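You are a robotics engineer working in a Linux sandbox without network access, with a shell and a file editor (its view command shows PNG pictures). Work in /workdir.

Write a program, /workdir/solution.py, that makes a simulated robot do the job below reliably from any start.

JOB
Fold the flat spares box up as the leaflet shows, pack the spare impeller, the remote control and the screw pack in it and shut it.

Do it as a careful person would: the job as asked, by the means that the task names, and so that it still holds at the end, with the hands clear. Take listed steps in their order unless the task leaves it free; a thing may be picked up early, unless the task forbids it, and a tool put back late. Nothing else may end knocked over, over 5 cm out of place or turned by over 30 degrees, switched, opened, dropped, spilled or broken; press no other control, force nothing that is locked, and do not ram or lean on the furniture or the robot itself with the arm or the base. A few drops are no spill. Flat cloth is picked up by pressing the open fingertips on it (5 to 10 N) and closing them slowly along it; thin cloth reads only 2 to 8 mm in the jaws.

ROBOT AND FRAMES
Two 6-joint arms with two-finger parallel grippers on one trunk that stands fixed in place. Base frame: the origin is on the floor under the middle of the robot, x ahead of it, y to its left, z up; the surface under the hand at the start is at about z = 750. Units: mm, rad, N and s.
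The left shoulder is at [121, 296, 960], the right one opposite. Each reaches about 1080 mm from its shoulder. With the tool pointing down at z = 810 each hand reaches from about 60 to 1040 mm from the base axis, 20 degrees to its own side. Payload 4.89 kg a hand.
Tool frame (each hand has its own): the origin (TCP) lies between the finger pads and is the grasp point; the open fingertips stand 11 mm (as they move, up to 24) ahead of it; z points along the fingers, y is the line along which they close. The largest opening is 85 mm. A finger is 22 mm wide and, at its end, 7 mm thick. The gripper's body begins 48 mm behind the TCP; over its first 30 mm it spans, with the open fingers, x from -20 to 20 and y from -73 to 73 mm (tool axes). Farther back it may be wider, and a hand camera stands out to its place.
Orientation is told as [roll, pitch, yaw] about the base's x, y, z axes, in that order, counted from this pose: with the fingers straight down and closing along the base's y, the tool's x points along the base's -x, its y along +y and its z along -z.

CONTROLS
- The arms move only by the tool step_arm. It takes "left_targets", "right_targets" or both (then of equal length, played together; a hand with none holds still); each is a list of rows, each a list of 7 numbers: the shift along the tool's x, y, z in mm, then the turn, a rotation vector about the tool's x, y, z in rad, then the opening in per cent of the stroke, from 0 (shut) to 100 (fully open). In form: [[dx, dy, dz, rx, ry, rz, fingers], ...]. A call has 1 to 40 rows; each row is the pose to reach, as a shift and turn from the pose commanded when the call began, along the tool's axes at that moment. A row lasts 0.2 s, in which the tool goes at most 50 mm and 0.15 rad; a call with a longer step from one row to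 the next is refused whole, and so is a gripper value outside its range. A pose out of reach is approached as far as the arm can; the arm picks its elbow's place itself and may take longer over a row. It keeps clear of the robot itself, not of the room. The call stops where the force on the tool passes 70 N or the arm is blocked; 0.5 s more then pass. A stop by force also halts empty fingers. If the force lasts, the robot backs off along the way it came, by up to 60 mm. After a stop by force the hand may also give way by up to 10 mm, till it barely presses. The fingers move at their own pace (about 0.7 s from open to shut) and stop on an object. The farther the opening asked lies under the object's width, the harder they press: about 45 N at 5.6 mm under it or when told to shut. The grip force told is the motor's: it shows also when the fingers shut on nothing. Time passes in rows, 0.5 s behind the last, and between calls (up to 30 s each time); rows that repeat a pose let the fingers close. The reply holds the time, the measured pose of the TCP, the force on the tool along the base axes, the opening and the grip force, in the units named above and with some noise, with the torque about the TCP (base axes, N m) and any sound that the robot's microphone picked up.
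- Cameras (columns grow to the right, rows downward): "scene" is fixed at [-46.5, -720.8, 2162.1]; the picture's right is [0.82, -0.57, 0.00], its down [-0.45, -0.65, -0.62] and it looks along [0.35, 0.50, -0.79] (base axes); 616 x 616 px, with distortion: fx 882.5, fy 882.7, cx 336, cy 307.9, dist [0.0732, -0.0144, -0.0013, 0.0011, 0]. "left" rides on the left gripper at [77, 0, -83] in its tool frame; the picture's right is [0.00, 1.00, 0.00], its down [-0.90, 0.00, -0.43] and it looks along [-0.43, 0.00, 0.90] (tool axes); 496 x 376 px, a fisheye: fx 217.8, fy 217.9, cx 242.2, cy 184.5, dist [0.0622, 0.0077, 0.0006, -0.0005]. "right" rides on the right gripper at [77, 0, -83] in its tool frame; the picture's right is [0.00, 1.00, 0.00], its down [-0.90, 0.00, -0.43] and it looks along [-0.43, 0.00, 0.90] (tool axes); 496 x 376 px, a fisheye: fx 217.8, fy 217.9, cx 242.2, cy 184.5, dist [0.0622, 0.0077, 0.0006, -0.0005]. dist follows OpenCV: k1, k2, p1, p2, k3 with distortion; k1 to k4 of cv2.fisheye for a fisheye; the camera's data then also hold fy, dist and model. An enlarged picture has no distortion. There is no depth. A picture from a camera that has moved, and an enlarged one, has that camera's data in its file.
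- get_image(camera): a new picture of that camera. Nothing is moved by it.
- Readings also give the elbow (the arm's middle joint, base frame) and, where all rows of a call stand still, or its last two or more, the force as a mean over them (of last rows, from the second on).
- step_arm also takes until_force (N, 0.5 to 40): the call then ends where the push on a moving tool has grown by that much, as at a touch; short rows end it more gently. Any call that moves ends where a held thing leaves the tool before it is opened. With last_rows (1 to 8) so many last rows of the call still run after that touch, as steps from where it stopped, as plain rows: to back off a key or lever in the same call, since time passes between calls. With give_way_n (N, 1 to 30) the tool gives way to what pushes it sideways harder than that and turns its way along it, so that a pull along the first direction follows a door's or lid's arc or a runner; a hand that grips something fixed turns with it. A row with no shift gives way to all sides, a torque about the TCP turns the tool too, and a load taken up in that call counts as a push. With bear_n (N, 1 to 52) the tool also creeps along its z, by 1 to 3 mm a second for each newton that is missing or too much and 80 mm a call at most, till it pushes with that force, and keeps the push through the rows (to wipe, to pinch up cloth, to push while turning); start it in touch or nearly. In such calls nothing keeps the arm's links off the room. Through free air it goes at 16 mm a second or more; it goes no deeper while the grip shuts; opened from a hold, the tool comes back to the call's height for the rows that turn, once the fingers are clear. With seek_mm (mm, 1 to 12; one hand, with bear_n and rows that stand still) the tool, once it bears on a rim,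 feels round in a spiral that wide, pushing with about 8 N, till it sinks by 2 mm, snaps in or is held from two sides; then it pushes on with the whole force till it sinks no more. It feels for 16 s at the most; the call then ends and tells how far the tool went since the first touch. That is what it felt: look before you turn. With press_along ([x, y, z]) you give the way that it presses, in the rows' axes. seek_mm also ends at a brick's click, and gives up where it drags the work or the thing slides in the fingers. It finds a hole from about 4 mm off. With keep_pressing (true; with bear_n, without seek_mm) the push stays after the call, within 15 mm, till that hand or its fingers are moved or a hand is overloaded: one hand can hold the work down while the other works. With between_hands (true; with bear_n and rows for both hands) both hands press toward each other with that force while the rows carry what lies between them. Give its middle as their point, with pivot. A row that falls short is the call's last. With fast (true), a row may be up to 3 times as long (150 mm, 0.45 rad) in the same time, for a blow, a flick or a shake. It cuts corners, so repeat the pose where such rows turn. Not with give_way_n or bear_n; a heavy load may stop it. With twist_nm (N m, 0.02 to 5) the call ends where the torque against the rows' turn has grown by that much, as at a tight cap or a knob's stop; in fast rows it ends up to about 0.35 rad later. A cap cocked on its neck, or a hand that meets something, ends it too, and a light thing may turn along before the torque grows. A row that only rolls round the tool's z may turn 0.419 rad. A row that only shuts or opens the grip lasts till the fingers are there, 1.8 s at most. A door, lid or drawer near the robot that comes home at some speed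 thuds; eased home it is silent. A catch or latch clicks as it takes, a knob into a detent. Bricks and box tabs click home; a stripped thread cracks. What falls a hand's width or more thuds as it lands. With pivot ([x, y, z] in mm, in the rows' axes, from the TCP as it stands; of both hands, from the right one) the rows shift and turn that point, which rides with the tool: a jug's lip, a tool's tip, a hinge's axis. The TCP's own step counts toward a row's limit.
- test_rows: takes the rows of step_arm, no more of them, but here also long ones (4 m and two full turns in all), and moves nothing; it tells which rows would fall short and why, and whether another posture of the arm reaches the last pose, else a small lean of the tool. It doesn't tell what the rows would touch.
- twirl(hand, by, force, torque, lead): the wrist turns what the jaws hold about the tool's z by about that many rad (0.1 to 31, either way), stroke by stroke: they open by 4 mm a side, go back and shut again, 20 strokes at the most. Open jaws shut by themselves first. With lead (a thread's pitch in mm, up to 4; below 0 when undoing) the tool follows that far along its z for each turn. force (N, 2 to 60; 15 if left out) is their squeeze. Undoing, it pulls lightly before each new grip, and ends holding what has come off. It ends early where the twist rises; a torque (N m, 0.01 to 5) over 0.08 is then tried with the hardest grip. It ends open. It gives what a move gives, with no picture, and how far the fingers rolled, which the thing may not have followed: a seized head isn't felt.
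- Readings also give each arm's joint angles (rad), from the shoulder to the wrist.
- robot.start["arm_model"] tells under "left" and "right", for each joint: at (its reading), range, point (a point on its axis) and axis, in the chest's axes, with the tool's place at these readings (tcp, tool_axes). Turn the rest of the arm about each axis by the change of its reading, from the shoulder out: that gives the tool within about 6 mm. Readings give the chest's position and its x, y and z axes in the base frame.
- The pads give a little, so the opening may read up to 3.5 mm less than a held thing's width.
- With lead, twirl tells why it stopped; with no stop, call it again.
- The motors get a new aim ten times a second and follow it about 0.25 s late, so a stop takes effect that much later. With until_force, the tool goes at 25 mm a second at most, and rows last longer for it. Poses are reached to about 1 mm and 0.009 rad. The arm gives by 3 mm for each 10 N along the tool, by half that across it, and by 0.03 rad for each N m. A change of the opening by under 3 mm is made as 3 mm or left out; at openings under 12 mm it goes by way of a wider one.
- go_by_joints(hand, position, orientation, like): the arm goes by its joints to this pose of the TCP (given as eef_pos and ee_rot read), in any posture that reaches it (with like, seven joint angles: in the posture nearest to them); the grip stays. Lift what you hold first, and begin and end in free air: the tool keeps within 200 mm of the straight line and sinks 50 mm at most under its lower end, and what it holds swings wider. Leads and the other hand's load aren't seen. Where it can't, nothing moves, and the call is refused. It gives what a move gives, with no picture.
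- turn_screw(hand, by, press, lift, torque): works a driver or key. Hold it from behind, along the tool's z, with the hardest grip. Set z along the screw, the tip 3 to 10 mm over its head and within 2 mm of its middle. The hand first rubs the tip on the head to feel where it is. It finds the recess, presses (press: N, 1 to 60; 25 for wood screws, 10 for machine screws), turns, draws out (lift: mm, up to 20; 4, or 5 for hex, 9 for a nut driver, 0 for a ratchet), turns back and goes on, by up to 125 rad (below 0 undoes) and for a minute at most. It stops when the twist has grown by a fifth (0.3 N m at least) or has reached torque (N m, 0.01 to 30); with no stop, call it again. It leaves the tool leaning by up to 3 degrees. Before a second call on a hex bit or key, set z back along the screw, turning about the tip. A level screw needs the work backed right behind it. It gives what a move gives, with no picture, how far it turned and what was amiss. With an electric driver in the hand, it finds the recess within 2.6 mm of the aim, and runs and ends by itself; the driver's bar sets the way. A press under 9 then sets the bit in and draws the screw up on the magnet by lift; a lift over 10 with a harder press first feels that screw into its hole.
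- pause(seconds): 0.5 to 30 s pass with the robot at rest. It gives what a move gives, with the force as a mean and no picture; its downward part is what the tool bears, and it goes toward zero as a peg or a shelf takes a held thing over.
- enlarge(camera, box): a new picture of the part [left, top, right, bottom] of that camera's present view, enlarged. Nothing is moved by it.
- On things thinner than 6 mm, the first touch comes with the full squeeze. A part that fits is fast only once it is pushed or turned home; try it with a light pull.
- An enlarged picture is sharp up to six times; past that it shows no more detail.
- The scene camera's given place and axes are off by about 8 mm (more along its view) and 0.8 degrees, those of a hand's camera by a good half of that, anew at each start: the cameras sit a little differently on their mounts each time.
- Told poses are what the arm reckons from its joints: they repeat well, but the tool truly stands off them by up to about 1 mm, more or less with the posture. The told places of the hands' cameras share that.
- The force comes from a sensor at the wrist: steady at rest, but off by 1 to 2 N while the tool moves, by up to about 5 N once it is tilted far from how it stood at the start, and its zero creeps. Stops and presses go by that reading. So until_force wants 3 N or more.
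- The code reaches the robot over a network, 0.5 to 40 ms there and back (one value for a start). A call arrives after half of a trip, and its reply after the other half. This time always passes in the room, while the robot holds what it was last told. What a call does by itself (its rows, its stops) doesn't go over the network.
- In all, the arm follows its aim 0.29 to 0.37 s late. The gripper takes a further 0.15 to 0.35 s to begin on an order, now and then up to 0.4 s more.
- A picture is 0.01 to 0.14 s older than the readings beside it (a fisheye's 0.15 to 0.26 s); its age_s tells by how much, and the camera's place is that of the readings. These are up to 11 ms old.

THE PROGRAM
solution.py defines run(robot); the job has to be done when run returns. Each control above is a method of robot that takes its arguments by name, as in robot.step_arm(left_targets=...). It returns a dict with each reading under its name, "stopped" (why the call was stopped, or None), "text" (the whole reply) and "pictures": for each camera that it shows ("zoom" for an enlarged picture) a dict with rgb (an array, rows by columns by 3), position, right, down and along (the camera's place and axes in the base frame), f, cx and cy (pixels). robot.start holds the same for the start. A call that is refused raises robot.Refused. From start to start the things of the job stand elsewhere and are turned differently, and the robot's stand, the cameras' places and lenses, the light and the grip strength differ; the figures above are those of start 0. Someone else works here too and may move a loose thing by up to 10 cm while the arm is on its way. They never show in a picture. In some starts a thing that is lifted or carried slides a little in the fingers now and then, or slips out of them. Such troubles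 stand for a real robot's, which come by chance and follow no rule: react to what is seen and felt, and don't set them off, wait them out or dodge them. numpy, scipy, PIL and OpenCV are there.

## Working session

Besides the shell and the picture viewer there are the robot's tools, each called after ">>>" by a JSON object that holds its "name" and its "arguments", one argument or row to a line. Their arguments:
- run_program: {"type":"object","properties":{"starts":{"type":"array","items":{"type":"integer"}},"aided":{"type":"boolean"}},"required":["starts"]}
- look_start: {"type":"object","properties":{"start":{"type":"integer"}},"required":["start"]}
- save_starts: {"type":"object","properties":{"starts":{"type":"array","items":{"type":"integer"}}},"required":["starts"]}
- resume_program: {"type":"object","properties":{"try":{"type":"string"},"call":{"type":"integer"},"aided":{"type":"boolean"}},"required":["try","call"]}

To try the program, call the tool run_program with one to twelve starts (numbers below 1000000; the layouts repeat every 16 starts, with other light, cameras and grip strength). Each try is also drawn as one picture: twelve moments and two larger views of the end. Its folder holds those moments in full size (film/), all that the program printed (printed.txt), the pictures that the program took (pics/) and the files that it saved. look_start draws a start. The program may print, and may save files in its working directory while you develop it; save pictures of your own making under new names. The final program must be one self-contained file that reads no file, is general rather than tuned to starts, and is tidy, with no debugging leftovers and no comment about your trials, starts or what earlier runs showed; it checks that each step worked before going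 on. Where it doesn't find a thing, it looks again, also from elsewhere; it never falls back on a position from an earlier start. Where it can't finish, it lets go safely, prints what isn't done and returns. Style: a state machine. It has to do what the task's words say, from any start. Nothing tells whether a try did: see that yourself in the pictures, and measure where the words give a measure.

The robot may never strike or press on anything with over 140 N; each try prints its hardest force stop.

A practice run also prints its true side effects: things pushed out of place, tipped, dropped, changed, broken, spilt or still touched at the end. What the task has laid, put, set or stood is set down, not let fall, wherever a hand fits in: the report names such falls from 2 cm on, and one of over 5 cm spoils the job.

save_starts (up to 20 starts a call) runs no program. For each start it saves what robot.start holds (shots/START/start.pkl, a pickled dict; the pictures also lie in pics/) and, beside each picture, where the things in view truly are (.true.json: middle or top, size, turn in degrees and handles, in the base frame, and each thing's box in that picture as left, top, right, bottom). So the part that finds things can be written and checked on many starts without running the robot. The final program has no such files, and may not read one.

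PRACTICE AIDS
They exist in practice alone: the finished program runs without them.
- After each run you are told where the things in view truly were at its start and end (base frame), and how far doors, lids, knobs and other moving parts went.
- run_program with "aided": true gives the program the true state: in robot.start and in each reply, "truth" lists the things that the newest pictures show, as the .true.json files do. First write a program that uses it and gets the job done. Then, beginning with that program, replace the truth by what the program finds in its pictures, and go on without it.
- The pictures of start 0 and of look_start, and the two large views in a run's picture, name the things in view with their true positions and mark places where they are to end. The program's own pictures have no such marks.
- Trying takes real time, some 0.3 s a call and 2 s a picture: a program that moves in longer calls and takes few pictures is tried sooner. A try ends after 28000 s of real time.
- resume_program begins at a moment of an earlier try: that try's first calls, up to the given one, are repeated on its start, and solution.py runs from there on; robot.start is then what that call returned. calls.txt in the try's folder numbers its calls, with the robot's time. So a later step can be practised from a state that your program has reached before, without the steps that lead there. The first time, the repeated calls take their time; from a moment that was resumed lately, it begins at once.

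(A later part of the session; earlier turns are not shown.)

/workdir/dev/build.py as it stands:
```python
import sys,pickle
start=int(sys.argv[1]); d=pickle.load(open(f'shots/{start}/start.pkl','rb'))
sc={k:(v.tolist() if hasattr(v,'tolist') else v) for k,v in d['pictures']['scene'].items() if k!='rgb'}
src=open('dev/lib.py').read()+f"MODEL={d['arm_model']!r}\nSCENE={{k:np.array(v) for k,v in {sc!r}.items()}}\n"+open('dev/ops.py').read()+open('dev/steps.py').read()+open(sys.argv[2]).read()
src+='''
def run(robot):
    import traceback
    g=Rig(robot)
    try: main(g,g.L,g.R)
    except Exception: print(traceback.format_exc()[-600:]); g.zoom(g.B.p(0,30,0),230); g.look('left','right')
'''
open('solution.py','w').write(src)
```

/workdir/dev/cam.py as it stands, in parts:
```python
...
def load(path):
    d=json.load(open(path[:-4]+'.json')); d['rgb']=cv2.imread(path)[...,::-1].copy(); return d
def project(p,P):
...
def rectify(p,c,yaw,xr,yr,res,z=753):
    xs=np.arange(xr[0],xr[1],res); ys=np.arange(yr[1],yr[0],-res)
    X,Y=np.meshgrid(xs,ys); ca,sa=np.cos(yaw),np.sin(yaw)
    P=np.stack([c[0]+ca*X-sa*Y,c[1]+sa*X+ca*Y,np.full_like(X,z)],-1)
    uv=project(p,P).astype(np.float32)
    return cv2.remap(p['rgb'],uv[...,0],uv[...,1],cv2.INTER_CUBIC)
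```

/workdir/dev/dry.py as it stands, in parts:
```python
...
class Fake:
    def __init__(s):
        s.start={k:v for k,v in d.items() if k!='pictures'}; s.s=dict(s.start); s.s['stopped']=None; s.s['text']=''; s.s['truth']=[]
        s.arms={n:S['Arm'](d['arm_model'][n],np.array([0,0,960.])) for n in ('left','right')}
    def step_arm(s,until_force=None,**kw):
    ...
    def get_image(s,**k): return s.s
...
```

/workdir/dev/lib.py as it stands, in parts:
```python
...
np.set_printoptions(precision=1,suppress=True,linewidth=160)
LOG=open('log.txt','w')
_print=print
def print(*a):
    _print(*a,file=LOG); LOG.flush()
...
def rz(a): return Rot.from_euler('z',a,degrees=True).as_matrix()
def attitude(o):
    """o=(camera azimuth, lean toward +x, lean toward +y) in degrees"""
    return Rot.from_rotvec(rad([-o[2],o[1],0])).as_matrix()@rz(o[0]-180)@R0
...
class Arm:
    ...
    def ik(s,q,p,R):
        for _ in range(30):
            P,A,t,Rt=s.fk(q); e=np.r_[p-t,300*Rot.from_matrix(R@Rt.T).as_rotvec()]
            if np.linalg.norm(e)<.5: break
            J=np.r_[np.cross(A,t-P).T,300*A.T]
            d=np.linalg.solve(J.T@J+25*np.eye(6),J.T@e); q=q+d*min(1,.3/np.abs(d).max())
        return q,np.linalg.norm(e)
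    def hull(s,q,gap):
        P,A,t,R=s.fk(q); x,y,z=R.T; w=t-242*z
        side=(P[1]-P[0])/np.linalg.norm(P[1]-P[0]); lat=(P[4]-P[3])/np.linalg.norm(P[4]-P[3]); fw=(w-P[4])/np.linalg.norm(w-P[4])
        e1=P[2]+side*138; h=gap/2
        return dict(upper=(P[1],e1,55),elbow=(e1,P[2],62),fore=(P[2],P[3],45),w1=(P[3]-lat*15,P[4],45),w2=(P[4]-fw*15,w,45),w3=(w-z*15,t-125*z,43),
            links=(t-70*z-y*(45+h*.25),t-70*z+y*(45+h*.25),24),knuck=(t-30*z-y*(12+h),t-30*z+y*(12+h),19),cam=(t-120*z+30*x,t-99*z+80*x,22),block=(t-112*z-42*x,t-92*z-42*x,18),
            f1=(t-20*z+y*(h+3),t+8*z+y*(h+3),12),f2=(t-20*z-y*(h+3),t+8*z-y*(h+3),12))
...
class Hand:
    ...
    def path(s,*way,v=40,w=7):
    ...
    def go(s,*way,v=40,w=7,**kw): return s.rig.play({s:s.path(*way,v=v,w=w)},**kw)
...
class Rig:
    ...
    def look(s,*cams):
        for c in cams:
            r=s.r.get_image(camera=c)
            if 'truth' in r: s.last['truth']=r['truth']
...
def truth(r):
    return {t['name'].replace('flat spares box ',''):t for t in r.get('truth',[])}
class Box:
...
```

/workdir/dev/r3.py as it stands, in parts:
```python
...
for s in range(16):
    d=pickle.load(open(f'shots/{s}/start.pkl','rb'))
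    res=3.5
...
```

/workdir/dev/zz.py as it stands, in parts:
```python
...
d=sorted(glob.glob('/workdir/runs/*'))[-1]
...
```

View /workdir/v.png

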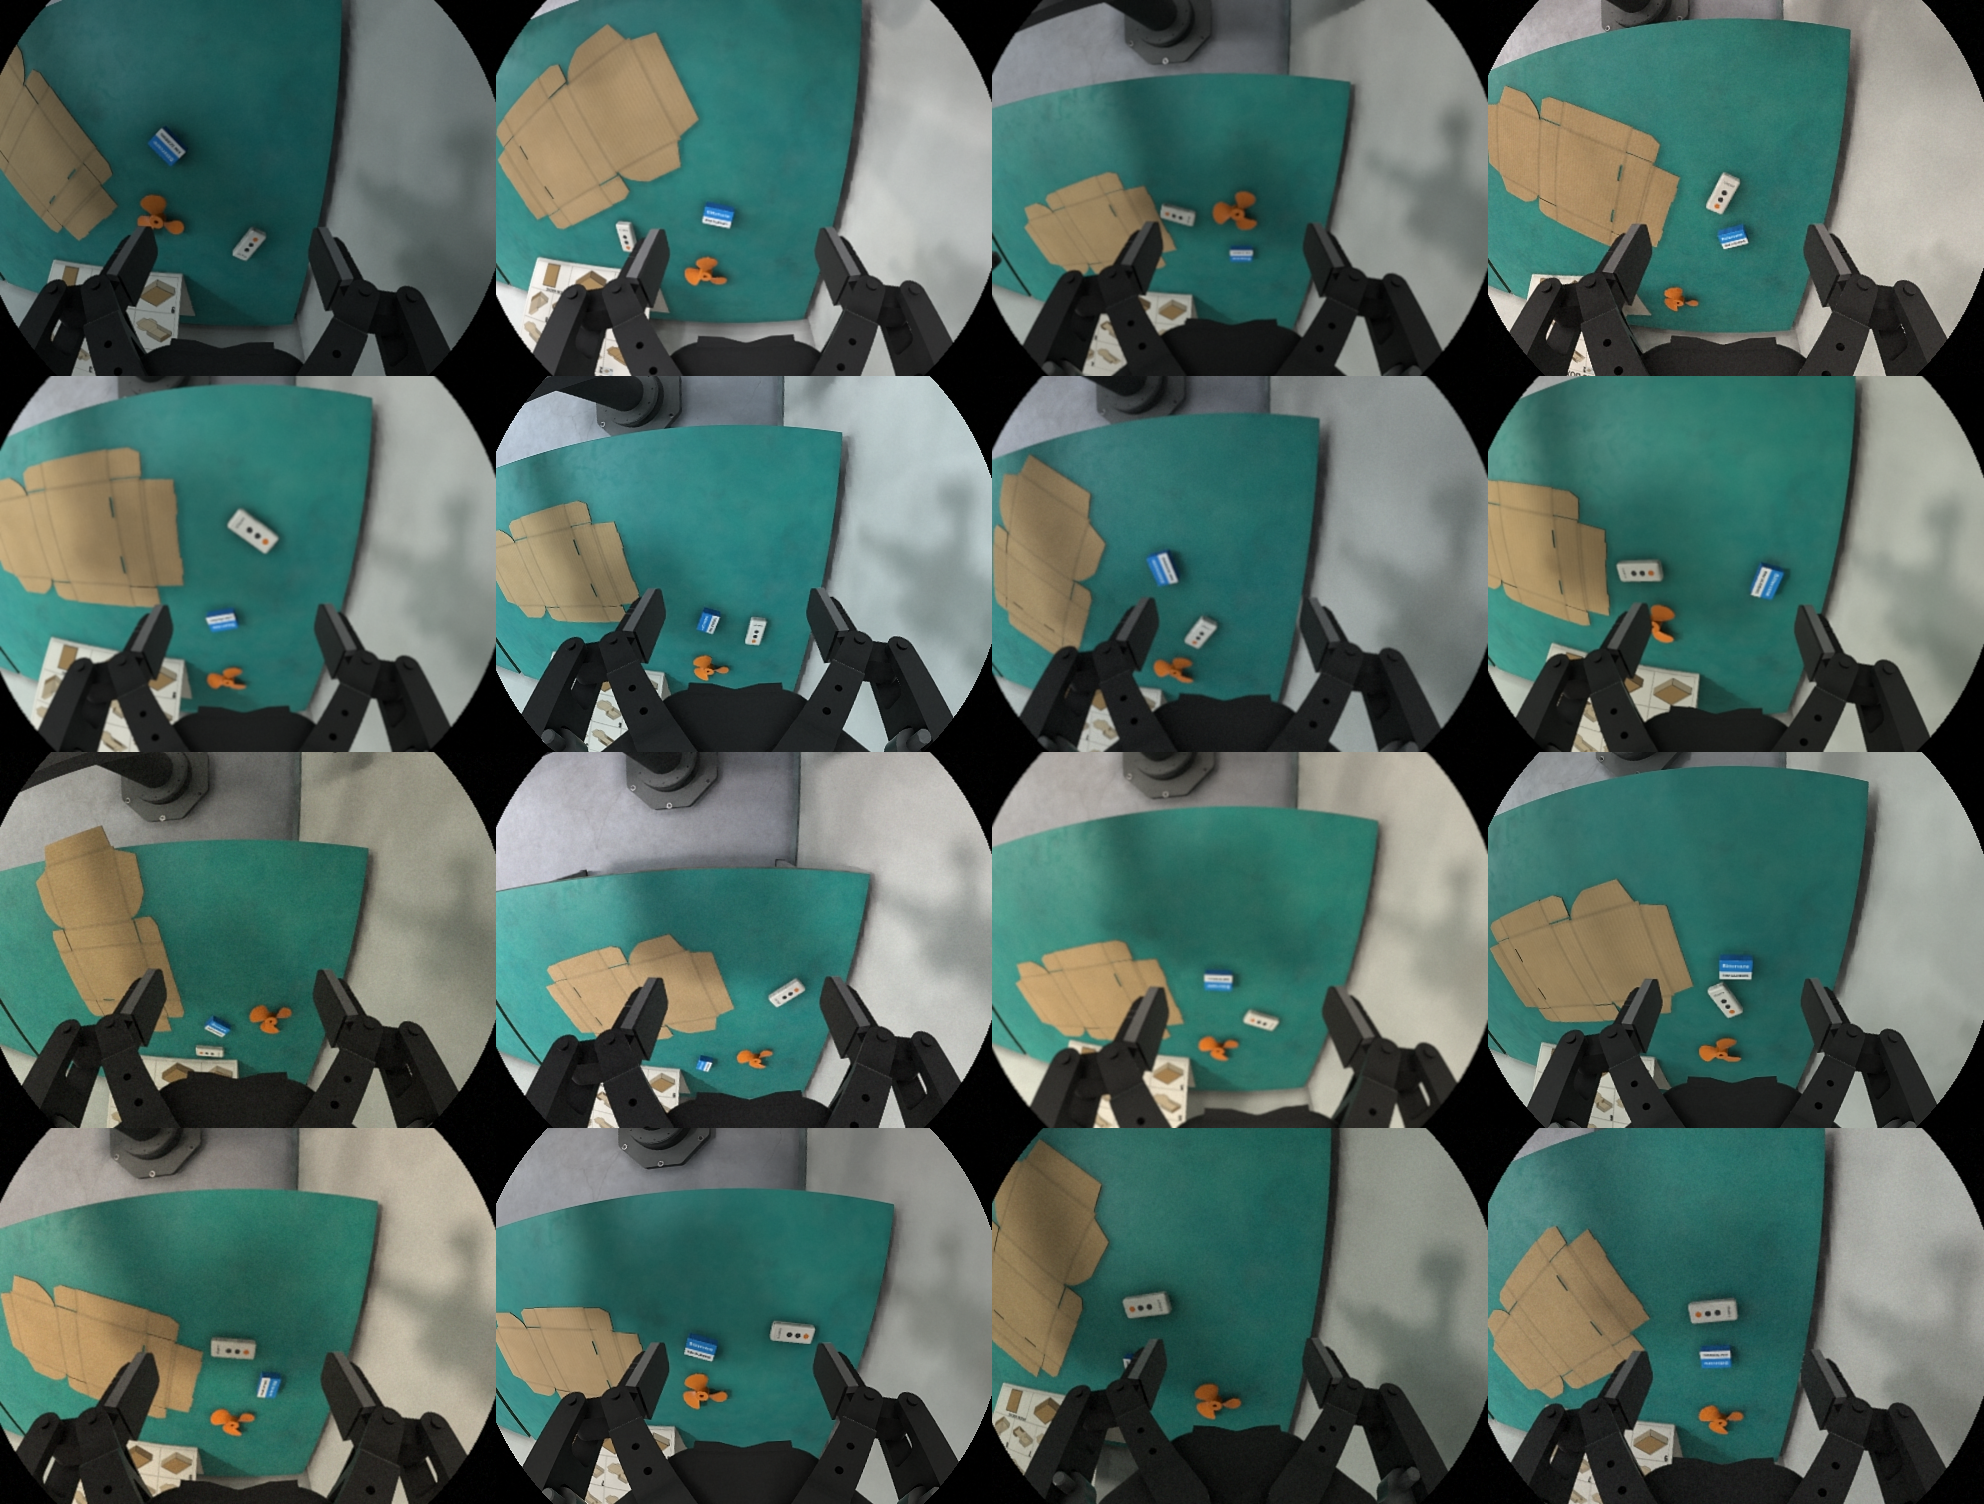

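```bash
cd /workdir && python3 - <<'E'
import json,sys,cv2,numpy as np
sys.path.insert(0,'dev'); import cam
T={}
for s in range(16):
    D={}
    for c in ('scene','left','right'):
        for t in json.load(open(f'shots/{s}/pics/000_{c}.true.json'))['things']: D[t['name']]=t
    T[s]=D
    print(s,[(n[:6],*np.round(D[n]['centre'][:2]).astype(int).tolist(),int(D[n]['yaw'])) for n in ('flat spares box','spare impeller','remote control','screw pack') if n in D],[n for n in D if not n.startswith('flat') and n not in ('spare impeller','remote control','screw pack')])
rows=[]
for n in ('spare impeller','remote control','screw pack'):
    r=[]
    for s in (1,2,8,11,12,13,14,15):
        p=cam.load(f'shots/{s}/pics/000_left.png'); t=T[s][n]
        r.append(cam.rectify(p,t['centre'],np.radians(t['yaw']),(-70,70),(-70,70),.6,762))
    rows.append(np.hstack(r))
cv2.imwrite('v.png',np.vstack(rows)[...,::-1])
E
```

```text
0 [('flat s', 593, 72, 125), ('spare ', 717, 354, 172), ('remote', 781, 533, 59), ('screw ', 572, 396, -139)] []
1 [('flat s', 530, -34, 23), ('spare ', 832, 288, 40), ('remote', 722, 115, -94), ('screw ', 656, 328, 76)] []
2 [('flat s', 711, -19, -164), ('spare ', 626, 356, 143), ('remote', 637, 214, 163), ('screw ', 753, 363, -90)] []
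3 [('flat s', 619, 110, 156), ('spare ', 980, 269, -56), ('remote', 641, 405, -117), ('screw ', 742, 425, 108)] []
4 [('flat s', 567, 65, 178), ('spare ', 956, 331, 149), ('remote', 562, 385, -38), ('screw ', 745, 326, -77)] []
5 [('flat s', 560, 70, -174), ('spare ', 858, 407, -49), ('remote', 712, 534, -99), ('screw ', 677, 426, 160)] []
6 [('flat s', 671, -51, 56), ('spare ', 856, 301, -105), ('remote', 728, 378, -124), ('screw ', 578, 325, -166)] []
7 [('flat s', 590, -28, 167), ('spare ', 733, 246, 130), ('remote', 613, 237, 2), ('screw ', 630, 454, -16)] []
8 [('flat s', 627, 75, 96), ('spare ', 747, 454, -11), ('remote', 887, 292, 176), ('screw ', 772, 323, 51)] []
9 [('flat s', 767, -32, 15), ('spare ', 963, 375, 120), ('remote', 704, 430, 40), ('screw ', 992, 215, 162)] []
10 [('flat s', 795, -15, -170), ('spare ', 949, 273, -12), ('remote', 833, 383, 155), ('screw ', 711, 285, -92)] []
11 [('flat s', 781, 3, 11), ('spare ', 993, 388, -90), ('remote', 828, 405, -61), ('screw ', 748, 423, 88)] []
12 [('flat s', 703, 118, 163), ('spare ', 870, 381, -134), ('remote', 653, 388, -5), ('screw ', 747, 459, -8)] []
13 [('flat s', 784, -36, 180), ('spare ', 833, 272, -56), ('remote', 679, 456, -7), ('screw ', 710, 286, 72)] []
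14 [('flat s', 647, -46, 49), ('spare ', 872, 394, -166), ('remote', 647, 287, -173), ('screw ', 784, 235, -6)] []
15 [('flat s', 672, 69, -151), ('spare ', 935, 407, 98), ('remote', 647, 400, -175), ('screw ', 741, 401, -88)] []
```

View /workdir/v.png

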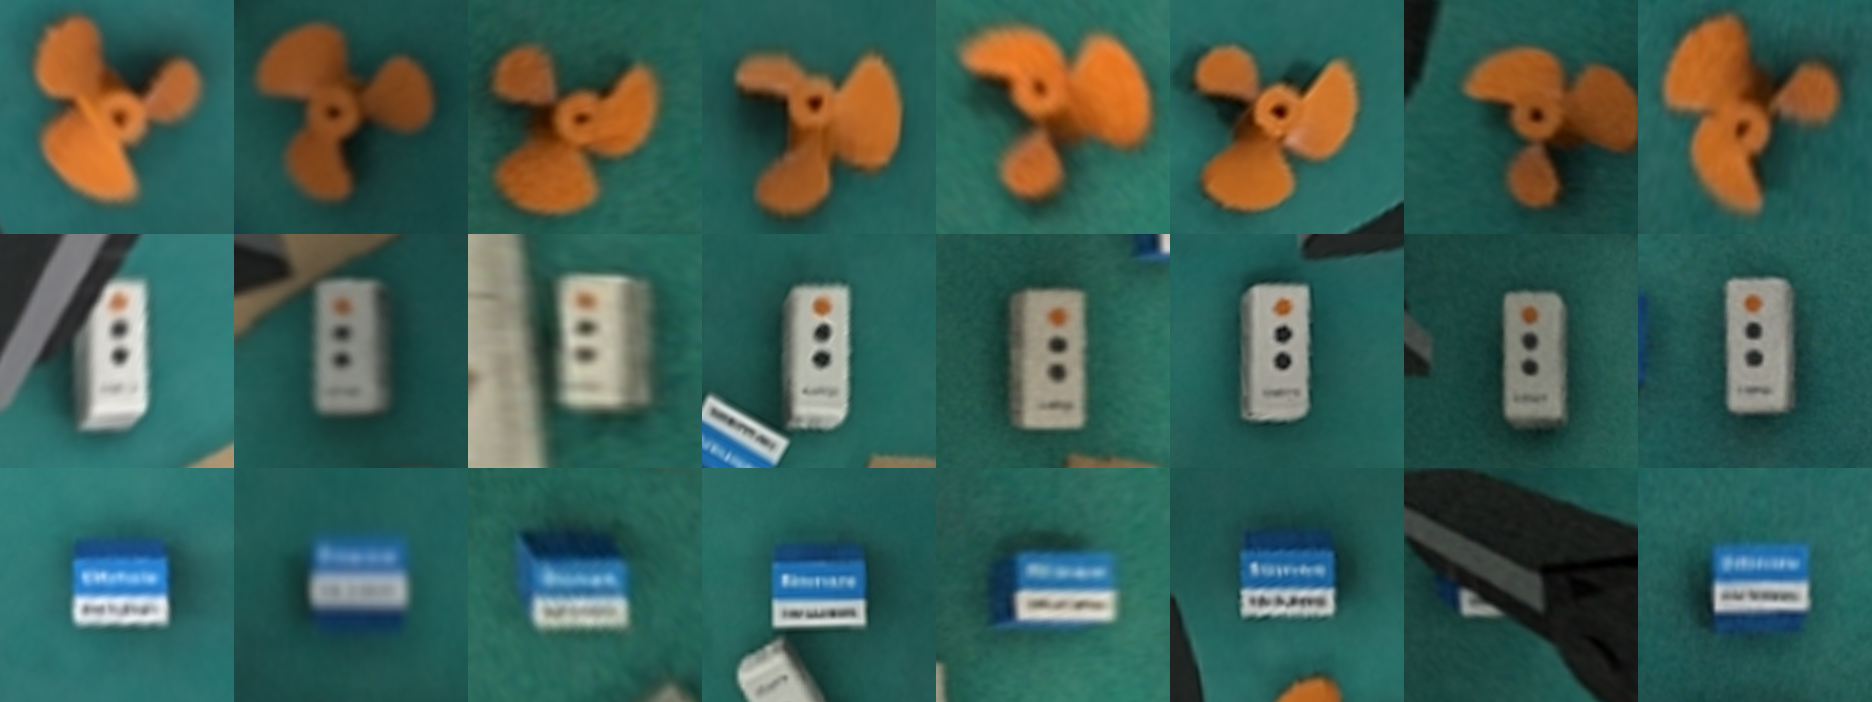

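```bash
cd /workdir && cat > dev/m10.py <<'E'
def main(g,L,R):
    g.B=Box([620,-120],180)
    g.look('left'); t=truth(g.last)['spare impeller']; c=np.array(t['centre']); print(t)
    import pickle
    def snap(tag):
        p=g.r.get_image(camera='left')['pictures']['left']; d=c-p['position']
        x,y,z=d@p['right'],d@p['down'],d@p['along']; r=math.hypot(x,y); th=math.atan2(r,z); th*=1+.062*th*th
        u,v=p['cx']+p['f']*x/r*th,p['cy']+p['f']*y/r*th; h=75*p['f']/np.linalg.norm(d)
        g.r.enlarge(camera='left',box=[int(max(0,u-h)),int(max(0,v-h)),int(min(496,u+h)),int(min(376,v+h))])
    R.go(R.aim+[0,-200,0])
    L.go((c+[77,0,100],(180,0,0),85)); snap('top')
    L.go((c+[-15,0,50],(180,-30,0),85)); snap('a')
    L.go((c+[0,15,50],(90,0,30),85)); snap('b')
    L.go((c+[-45,0,30],(180,-55,0),85)); snap('c')
    L.go((c+[0,0,100],(180,0,0),85))
E
python3 dev/build.py 2 dev/m10.py; cat dev/zz.py
```

```text
from PIL import Image
import glob,sys
d=sorted(glob.glob('/workdir/runs/*'))[-1]
n=int(sys.argv[1]) if len(sys.argv)>1 else 2
fs=sorted(glob.glob(d+'/pics/*zoom.png'))[-n:]
k=616 if n<3 else 450
W=Image.new('RGB',(k*min(n,3),k*(-(-n//3))))
for i,f in enumerate(fs): W.paste(Image.open(f).resize((k,k)),(k*(i%3),k*(i//3)))
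W.save('/workdir/v.png')
```

>>> {"name": "run_program", "arguments": {
  "starts": [2],
  "aided": true
}}

```text
start 2: the program ran to its end; ended at 10 s after 12 calls; force stops 0; side effects: none; picture: runs/041_start2/film.png
truly, at the start (base frame, mm): flat spares box middle [711.0, -19.0, 751.0], turned -164.0 degrees; spare impeller middle [626.0, 356.0, 760.0], turned 143.0 degrees; flat spares box inside top [712.0, -20.0, 753.0], turned -164.0 degrees; remote control middle [637.0, 214.0, 758.0], turned 163.0 degrees; screw pack middle [753.0, 363.0, 760.0], turned -90.0 degrees; flat spares box right side middle [588.0, -54.0, 751.0], turned to 0.0 degrees (shut 90.0, open 0.0); flat spares box right back ear middle [617.0, -157.0, 751.0], turned to 0.0 degrees (shut 90.0, open 0.0); flat spares box right front ear middle [559.0, 50.0, 751.0], turned to -0.0 degrees (shut 90.0, open 0.0); flat spares box back wall middle [741.0, -123.0, 751.0], turned to -0.0 degrees (shut 90.0, open 0.0); flat spares box front wall middle [682.0, 86.0, 751.0], turned to -0.0 degrees (shut 90.0, open 0.0); flat spares box wall top middle [673.0, 114.0, 751.0], turned to -0.0 degrees (shut 90.0, open 0.0); flat spares box right lid wing middle [657.0, -257.0, 751.0], turned to 0.0 degrees (shut 90.0, open 0.0); flat spares box inner wall middle [665.0, 142.0, 751.0], turned to -0.0 degrees (shut 90.0, open 0.0); flat spares box lid middle [769.0, -222.0, 751.0], turned to 0.0 degrees (shut 90.0, open 0.0); flat spares box left side middle [834.0, 16.0, 751.0], turned to 0.0 degrees (shut 90.0, open 0.0); flat spares box left back ear middle [864.0, -87.0, 751.0], turned to 0.0 degrees (shut 90.0, open 0.0)
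truly, at the end (base frame, mm): flat spares box middle [711.0, -19.0, 751.0], turned -164.0 degrees; spare impeller middle [626.0, 356.0, 760.0], turned 143.0 degrees; flat spares box inside top [712.0, -20.0, 753.0], turned -164.0 degrees; remote control middle [637.0, 214.0, 758.0], turned 163.0 degrees; screw pack middle [753.0, 363.0, 760.0], turned -90.0 degrees; flat spares box inner wall middle [665.0, 142.0, 751.0], turned to -0.0 degrees (shut 90.0, open 0.0); flat spares box wall top middle [673.0, 114.0, 751.0], turned to -0.0 degrees (shut 90.0, open 0.0); flat spares box front wall middle [682.0, 86.0, 751.0], turned to -0.0 degrees (shut 90.0, open 0.0); flat spares box right lid wing middle [657.0, -257.0, 751.0], turned to 0.0 degrees (shut 90.0, open 0.0); flat spares box left front ear middle [805.0, 120.0, 751.0], turned to -0.0 degrees (shut 90.0, open 0.0); flat spares box right back ear middle [617.0, -157.0, 751.0], turned to 0.0 degrees (shut 90.0, open 0.0); flat spares box right front ear middle [559.0, 50.0, 751.0], turned to -0.0 degrees (shut 90.0, open 0.0); flat spares box right side middle [588.0, -54.0, 751.0], turned to 0.0 degrees (shut 90.0, open 0.0); flat spares box lid middle [769.0, -222.0, 751.0], turned to 0.0 degrees (shut 90.0, open 0.0); flat spares box back wall middle [741.0, -123.0, 751.0], turned to -0.0 degrees (shut 90.0, open 0.0); flat spares box lid flap middle [796.0, -317.0, 751.0], turned to 0.0 degrees (shut 90.0, open 0.0)
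truly, parts that move: flat spares box right side turns from 90 (shut) to 0 (open) degrees: 0 at the start, 0 to 0 on the way, 0 at the end; flat spares box right back ear turns from 90 (shut) to 0 (open) degrees: 0 at the start, 0 to 0 on the way, 0 at the end; flat spares box right front ear turns from 90 (shut) to 0 (open) degrees: -0 at the start, -0 to -0 on the way, -0 at the end; flat spares box back wall turns from 90 (shut) to 0 (open) degrees: -0 at the start, -0 to -0 on the way, -0 at the end; flat spares box front wall turns from 90 (shut) to 0 (open) degrees: -0 at the start, -0 to -0 on the way, -0 at the end; flat spares box wall top turns from 90 (shut) to 0 (open) degrees: -0 at the start, -0 to -0 on the way, -0 at the end; flat spares box right lid wing turns from 90 (shut) to 0 (open) degrees: 0 at the start, 0 to 0 on the way, 0 at the end; flat spares box inner wall turns from 90 (shut) to 0 (open) degrees: -0 at the start, -0 to -0 on the way, -0 at the end
```

```bash
cd /workdir && d=$(ls -d runs/* | tail -1); cat $d/log.txt; python3 dev/zz.py 4; ls $d/pics
```

```text
{'name': 'spare impeller', 'centre': [626.0, 356.0, 760.0], 'size': [102.0, 103.0, 20.0], 'yaw': 143.0, 'tilt': 0, 'foot_top_z': [750.0, 770.0]}
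   ! the left forearm leant on something, up to 46 N hardest press of base, trunk or arm so far: 40 N stopped in row 12 (left hand): the arm was blocked (forearm on something outside); the commanded pose is now the measured one
   ~~~~^^^^^^^^^^^
  File "solution.py", line 381, in main
    L.go((c+[0,15,50],(90,0,30),85)); snap('b')
    ~~~~^^^^^^^^^^^^^^^^^^^^^^^^^^^^
  File "solution.py", line 89, in go
    def go(s,*way,v=40,w=7,**kw): return s.rig.play({s:s.path(*way,v=v,w=w)},**kw)
                                         ~~~~~~~~~~^^^^^^^^^^^^^^^^^^^^^^^^^^^^^^^
  File "solution.py", line 123, in play
    if s.last['stopped'] and 'as was asked' not in s.last['stopped']: raise RuntimeError('stop')
                                                                      ^^^^^^^^^^^^^^^^^^^^^^^^^^
RuntimeError: stop

000_left.json
000_left.png
000_right.json
000_right.png
000_scene.json
000_scene.png
001_left.json
001_left.png
004_left.json
004_left.png
005_zoom.json
005_zoom.png
008_left.json
008_left.png
009_zoom.json
009_zoom.png
011_zoom.json
011_zoom.png
012_left.json
012_left.png
013_right.json
013_right.png
```

View /workdir/v.png

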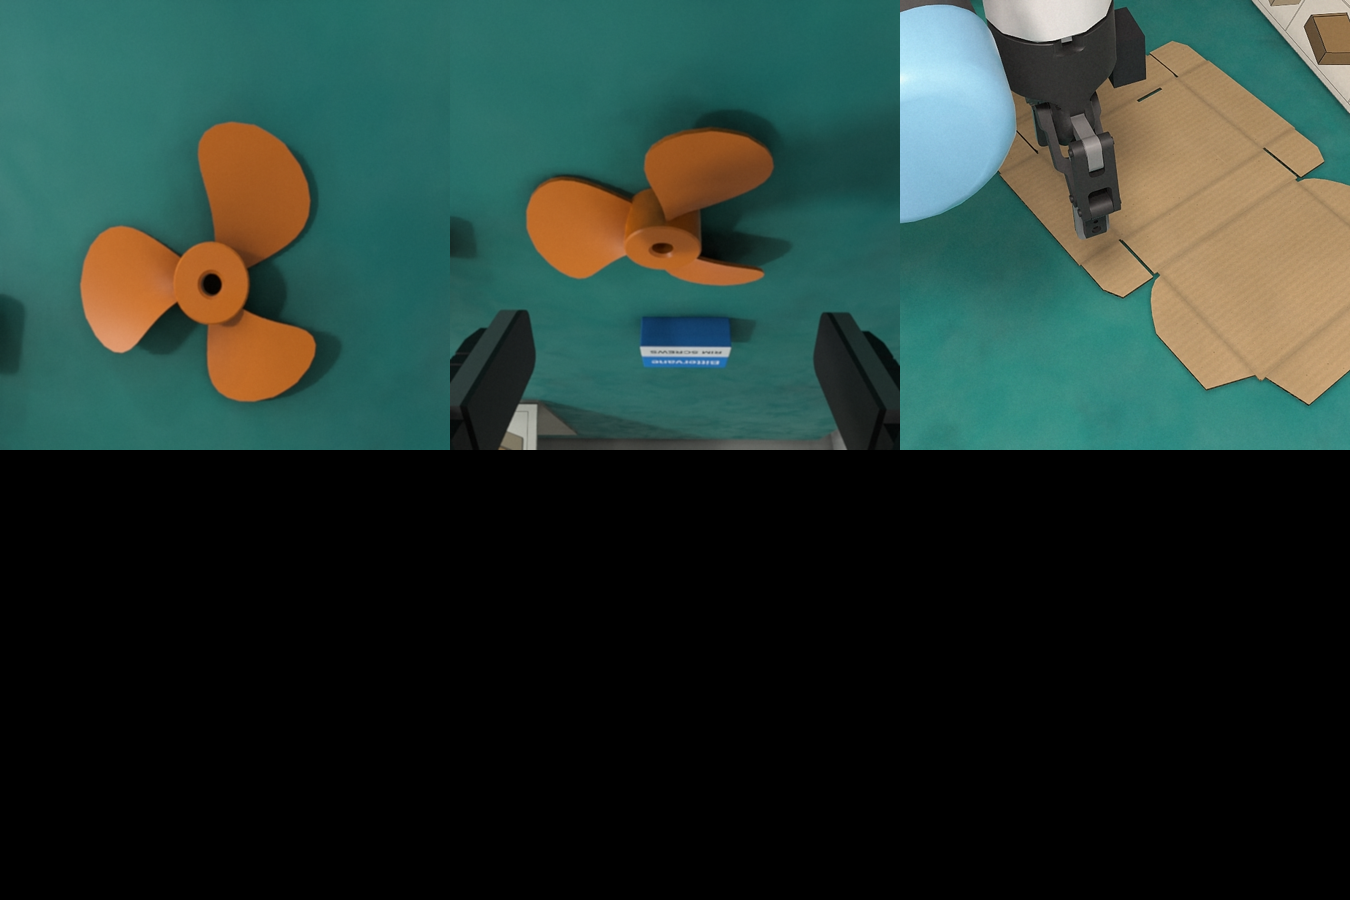

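```bash
cd /workdir && python3 - <<'E'
import json,sys,cv2,numpy as np,pickle
sys.path.insert(0,'dev'); import cam
np.set_printoptions(precision=1,suppress=True,linewidth=160)
S={}; exec(open('dev/lib.py').read().replace("open('log.txt','w')","sys.stdout").replace('import json,','import sys,json,'),S)
for s in range(16):
    p=cam.load(f'shots/{s}/pics/000_left.png')
    im=cam.rectify(p,(0,0),0,(450,800),(350,800),2,750).astype(float)
    g=(im[...,1]-im[...,0])/(im.sum(2)+30)>.1
    ys=np.arange(800,350,-2); e=[ys[np.argmax(g[:,i])] for i in range(0,175,29)]
    d=pickle.load(open(f'shots/{s}/start.pkl','rb')); a=S['Arm'](d['arm_model']['left'],np.array([0,0,960.]))
    D={}
    for c in ('scene','left','right'):
        for t in json.load(open(f'shots/{s}/pics/000_{c}.true.json'))['things']: D[t['name']]=t
    out=[]
    for n in ('spare impeller','remote control','screw pack'):
        q=np.array(d['left_joint angles'])[a.k]; c=np.array(D[n]['centre'])
        q,er=a.ik(q,c+[0,0,20],S['attitude']((180,0,0))); b,r,nm=S['beads'](a.hull(q,50)); j=(b[:,1]+r).argmax()
        out.append(f'{c[0]:.0f},{c[1]:.0f}->{b[j,1]+r[j]:.0f} {nm[j]} e{er:.0f}')
    q=np.array(d['left_joint angles'])[a.k]; b,r,nm=S['beads'](a.hull(q,85))
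    print(s,'edge',*e,'| start y',d['left_eef_pos'][1],f'max {(b[:,1]+r).max():.0f} |',*out,sep=' ')
p=cam.load('runs/041_start2/pics/005_zoom.png'); im=cam.rectify(p,(626,356),np.radians(143),(-75,75),(-75,75),.25,762)
cv2.imwrite('v.png',im[...,::-1])
E
```

```text
0 edge 674 674 674 674 674 676 666 | start y 516.5 max 644 | 717,354->530 w1 e0 781,533->679 w1 e0 572,396->558 w1 e0
1 edge 576 576 576 576 576 546 558 | start y 370.0 max 535 | 832,288->476 elbow e0 722,115->401 elbow e0 656,328->508 w1 e0
2 edge 570 570 568 568 568 522 542 | start y 343.7 max 514 | 626,356->529 w1 e0 637,214->446 elbow e0 753,363->538 w1 e0
3 edge 626 626 626 628 628 592 594 | start y 420.4 max 572 | 980,269->467 elbow e10 641,405->568 w1 e0 742,425->589 w1 e0
4 edge 572 572 572 574 574 572 530 | start y 368.0 max 535 | 956,331->513 w1 e0 562,385->549 w1 e0 745,326->507 w1 e0
5 edge 668 666 666 644 658 666 666 | start y 490.6 max 602 | 858,407->577 w1 e0 712,534->674 w1 e0 677,426->587 w1 e0
6 edge 568 568 568 568 566 570 568 | start y 443.7 max 585 | 856,301->486 w1 e0 728,378->550 w1 e0 578,325->504 w1 e0
7 edge 572 572 570 570 570 518 536 | start y 389.4 max 551 | 733,246->458 elbow e0 613,237->456 elbow e0 630,454->606 w1 e0
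8 edge 622 620 620 620 556 582 610 | start y 384.6 max 537 | 747,454->612 w1 e0 887,292->478 w1 e0 772,323->505 w1 e0
9 edge 578 580 580 578 576 524 550 | start y 324.4 max 501 | 963,375->551 w1 e0 704,430->591 w1 e0 992,215->443 elbow e34
10 edge 586 584 584 584 584 582 542 | start y 323.1 max 502 | 949,273->469 elbow e0 833,383->556 w1 e0 711,285->475 elbow e0
11 edge 618 620 620 620 620 620 620 | start y 414.9 max 575 | 993,388->562 w1 e14 828,405->575 w1 e0 748,423->587 w1 e0
12 edge 626 626 626 624 622 574 598 | start y 402.2 max 557 | 870,381->555 w1 e0 653,388->556 w1 e0 747,459->616 w1 e0
13 edge 622 624 624 624 624 624 530 | start y 358.7 max 529 | 833,272->469 elbow e0 679,456->610 w1 e0 710,286->475 elbow e0
14 edge 566 566 566 566 566 560 564 | start y 431.7 max 585 | 872,394->566 w1 e0 647,287->475 elbow e0 784,235->453 elbow e0
15 edge 570 570 572 572 572 572 570 | start y 426.8 max 580 | 935,407->579 w1 e0 647,400->565 w1 e0 741,401->569 w1 e0
```

View /workdir/v.png

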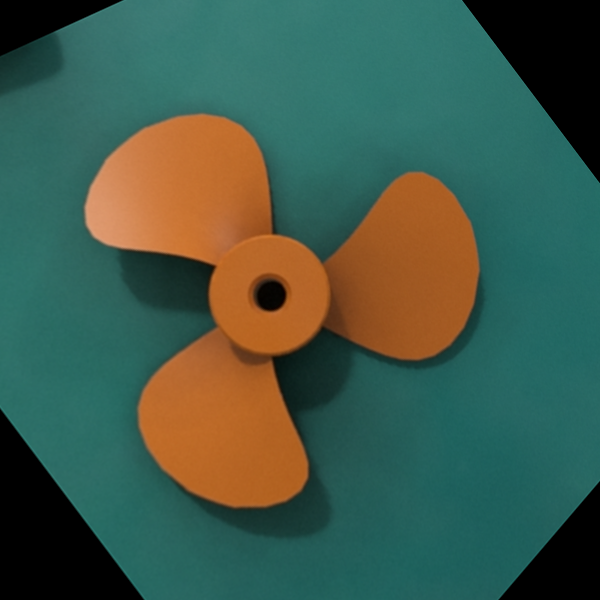

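```bash
cd /workdir && python3 - <<'E'
from PIL import Image
W=Image.new('RGB',(450*4,450*3))
for i,s in enumerate((0,1,2,4,5,6,8,9,10,11,12,14)): W.paste(Image.open(f'/workdir/shots/{s}/pics/000_scene.png').resize((450,450)),(450*(i%4),450*(i//4)))
W.save('/workdir/v.png')
E
```

```text
(no output)
```

View /workdir/v.png

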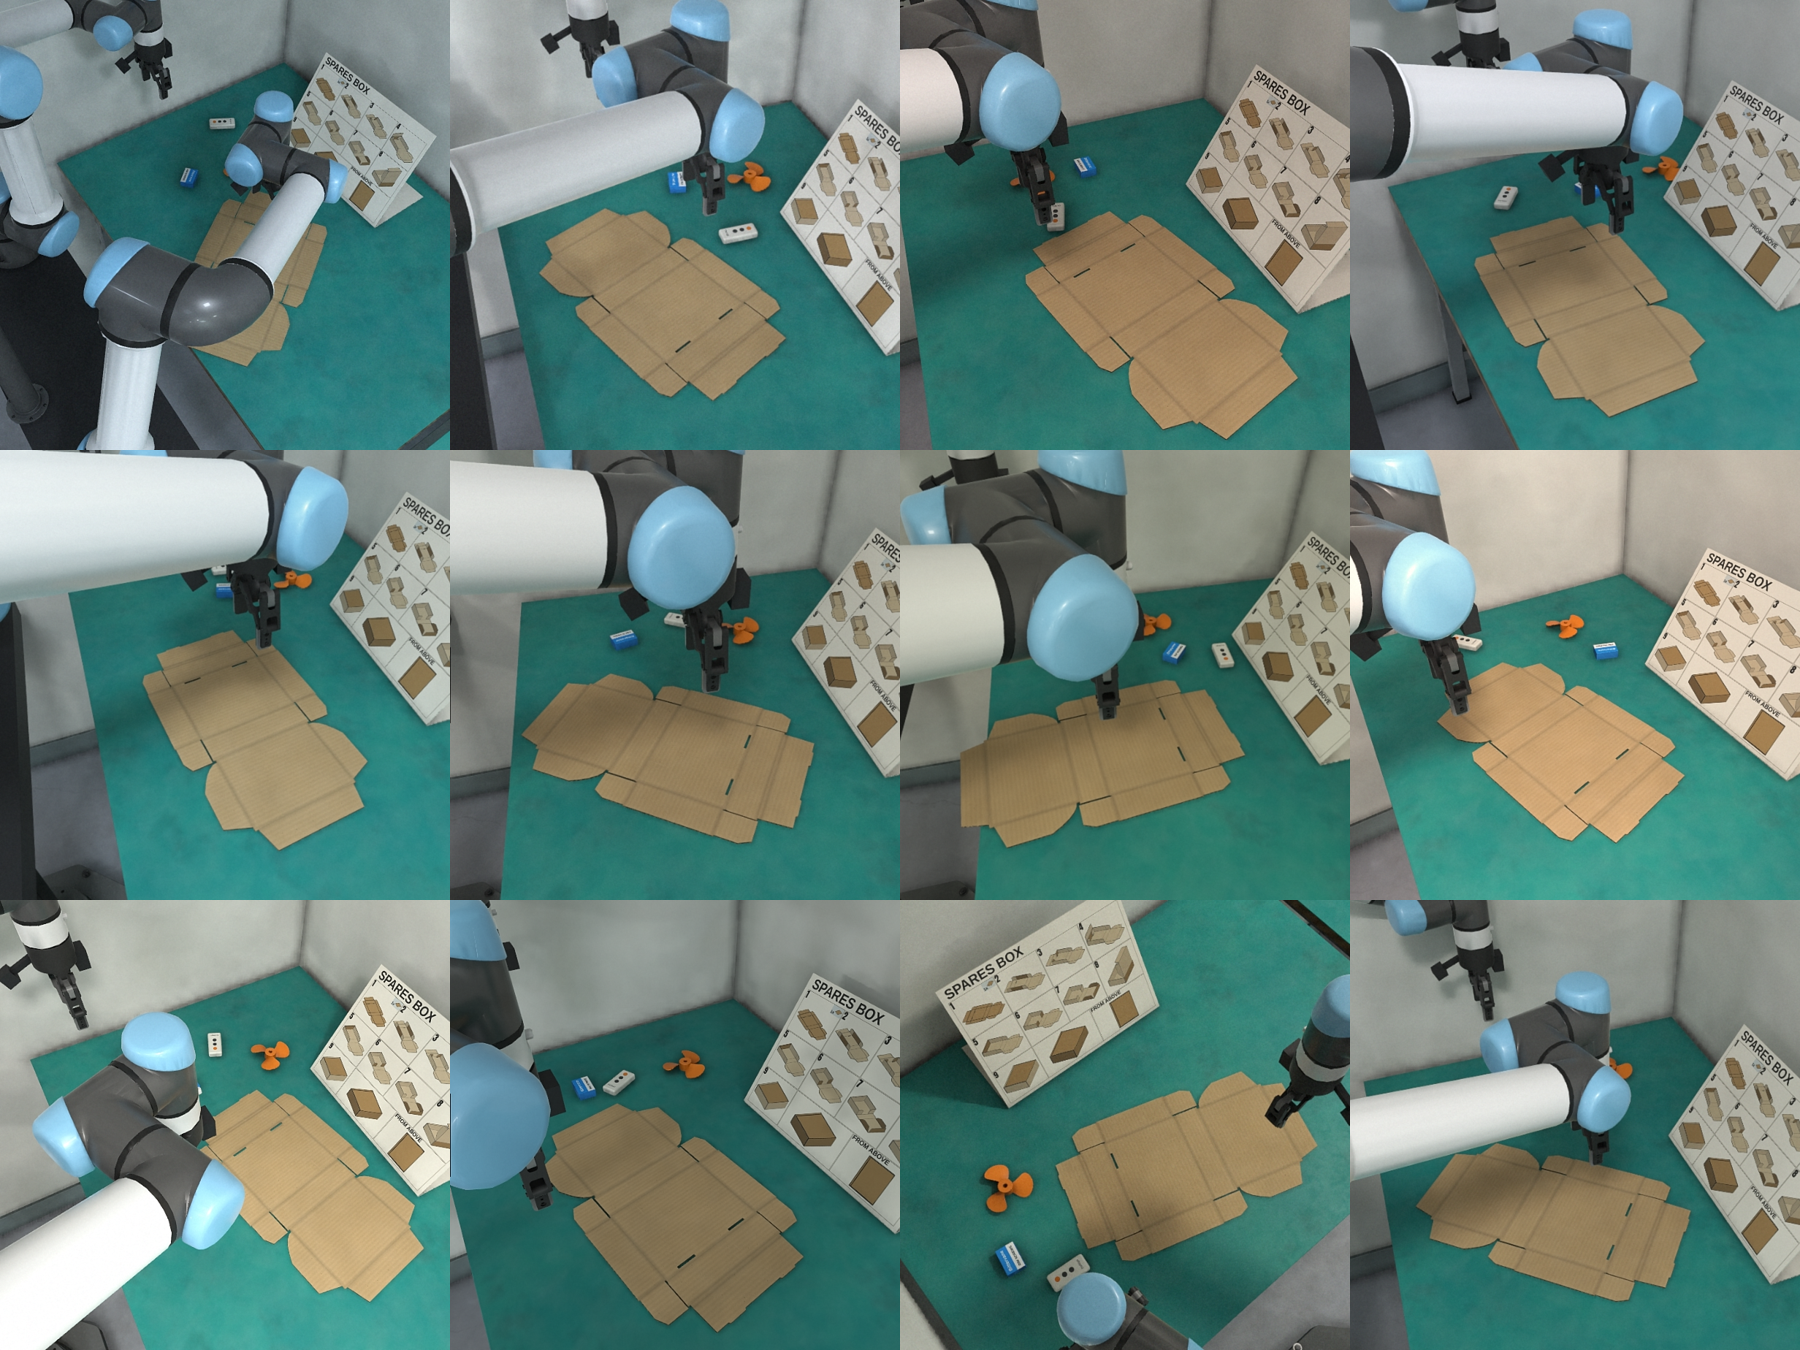

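```bash
cd /workdir && python3 - <<'E'
import sys,numpy as np
sys.path.insert(0,'dev'); import cam
from scipy.optimize import least_squares
np.set_printoptions(precision=0,suppress=True)
for s,fl,fr,tl in ((12,(107,207),(258,105),(37,95)),(11,(295,203),(445,332),(360,75)),(9,(296,213),(440,330),(358,100)),(1,(330,240),(437,355),(407,100)),(8,(333,190),(420,315),(410,85))):
    p=cam.load(f'shots/{s}/pics/000_scene.png'); k=616/450
    a=least_squares(lambda v:cam.project(p,[*v,750])-k*np.array(fl),[800,0]).x
    b=least_squares(lambda v:cam.project(p,[*v,750])-k*np.array(fr),[800,0]).x
    n=np.array([a[1]-b[1],b[0]-a[0]]); n/=np.linalg.norm(n)
    c=least_squares(lambda v:cam.project(p,[*(a+n*v[0]),750+v[1]])-k*np.array(tl),[100,100]).x
    print(s,a,b,'back,up',c)
E
```

```text
12 [1022.  283.] [1014. -143.] back,up [137. 269.]
11 [1057.  195.] [1089. -222.] back,up [140. 269.]
9 [1066.  131.] [1070. -297.] back,up [152. 254.]
1 [812.  62.] [ 853. -274.] back,up [141. 301.]
8 [933. 359.] [956. -44.] back,up [143. 263.]
```

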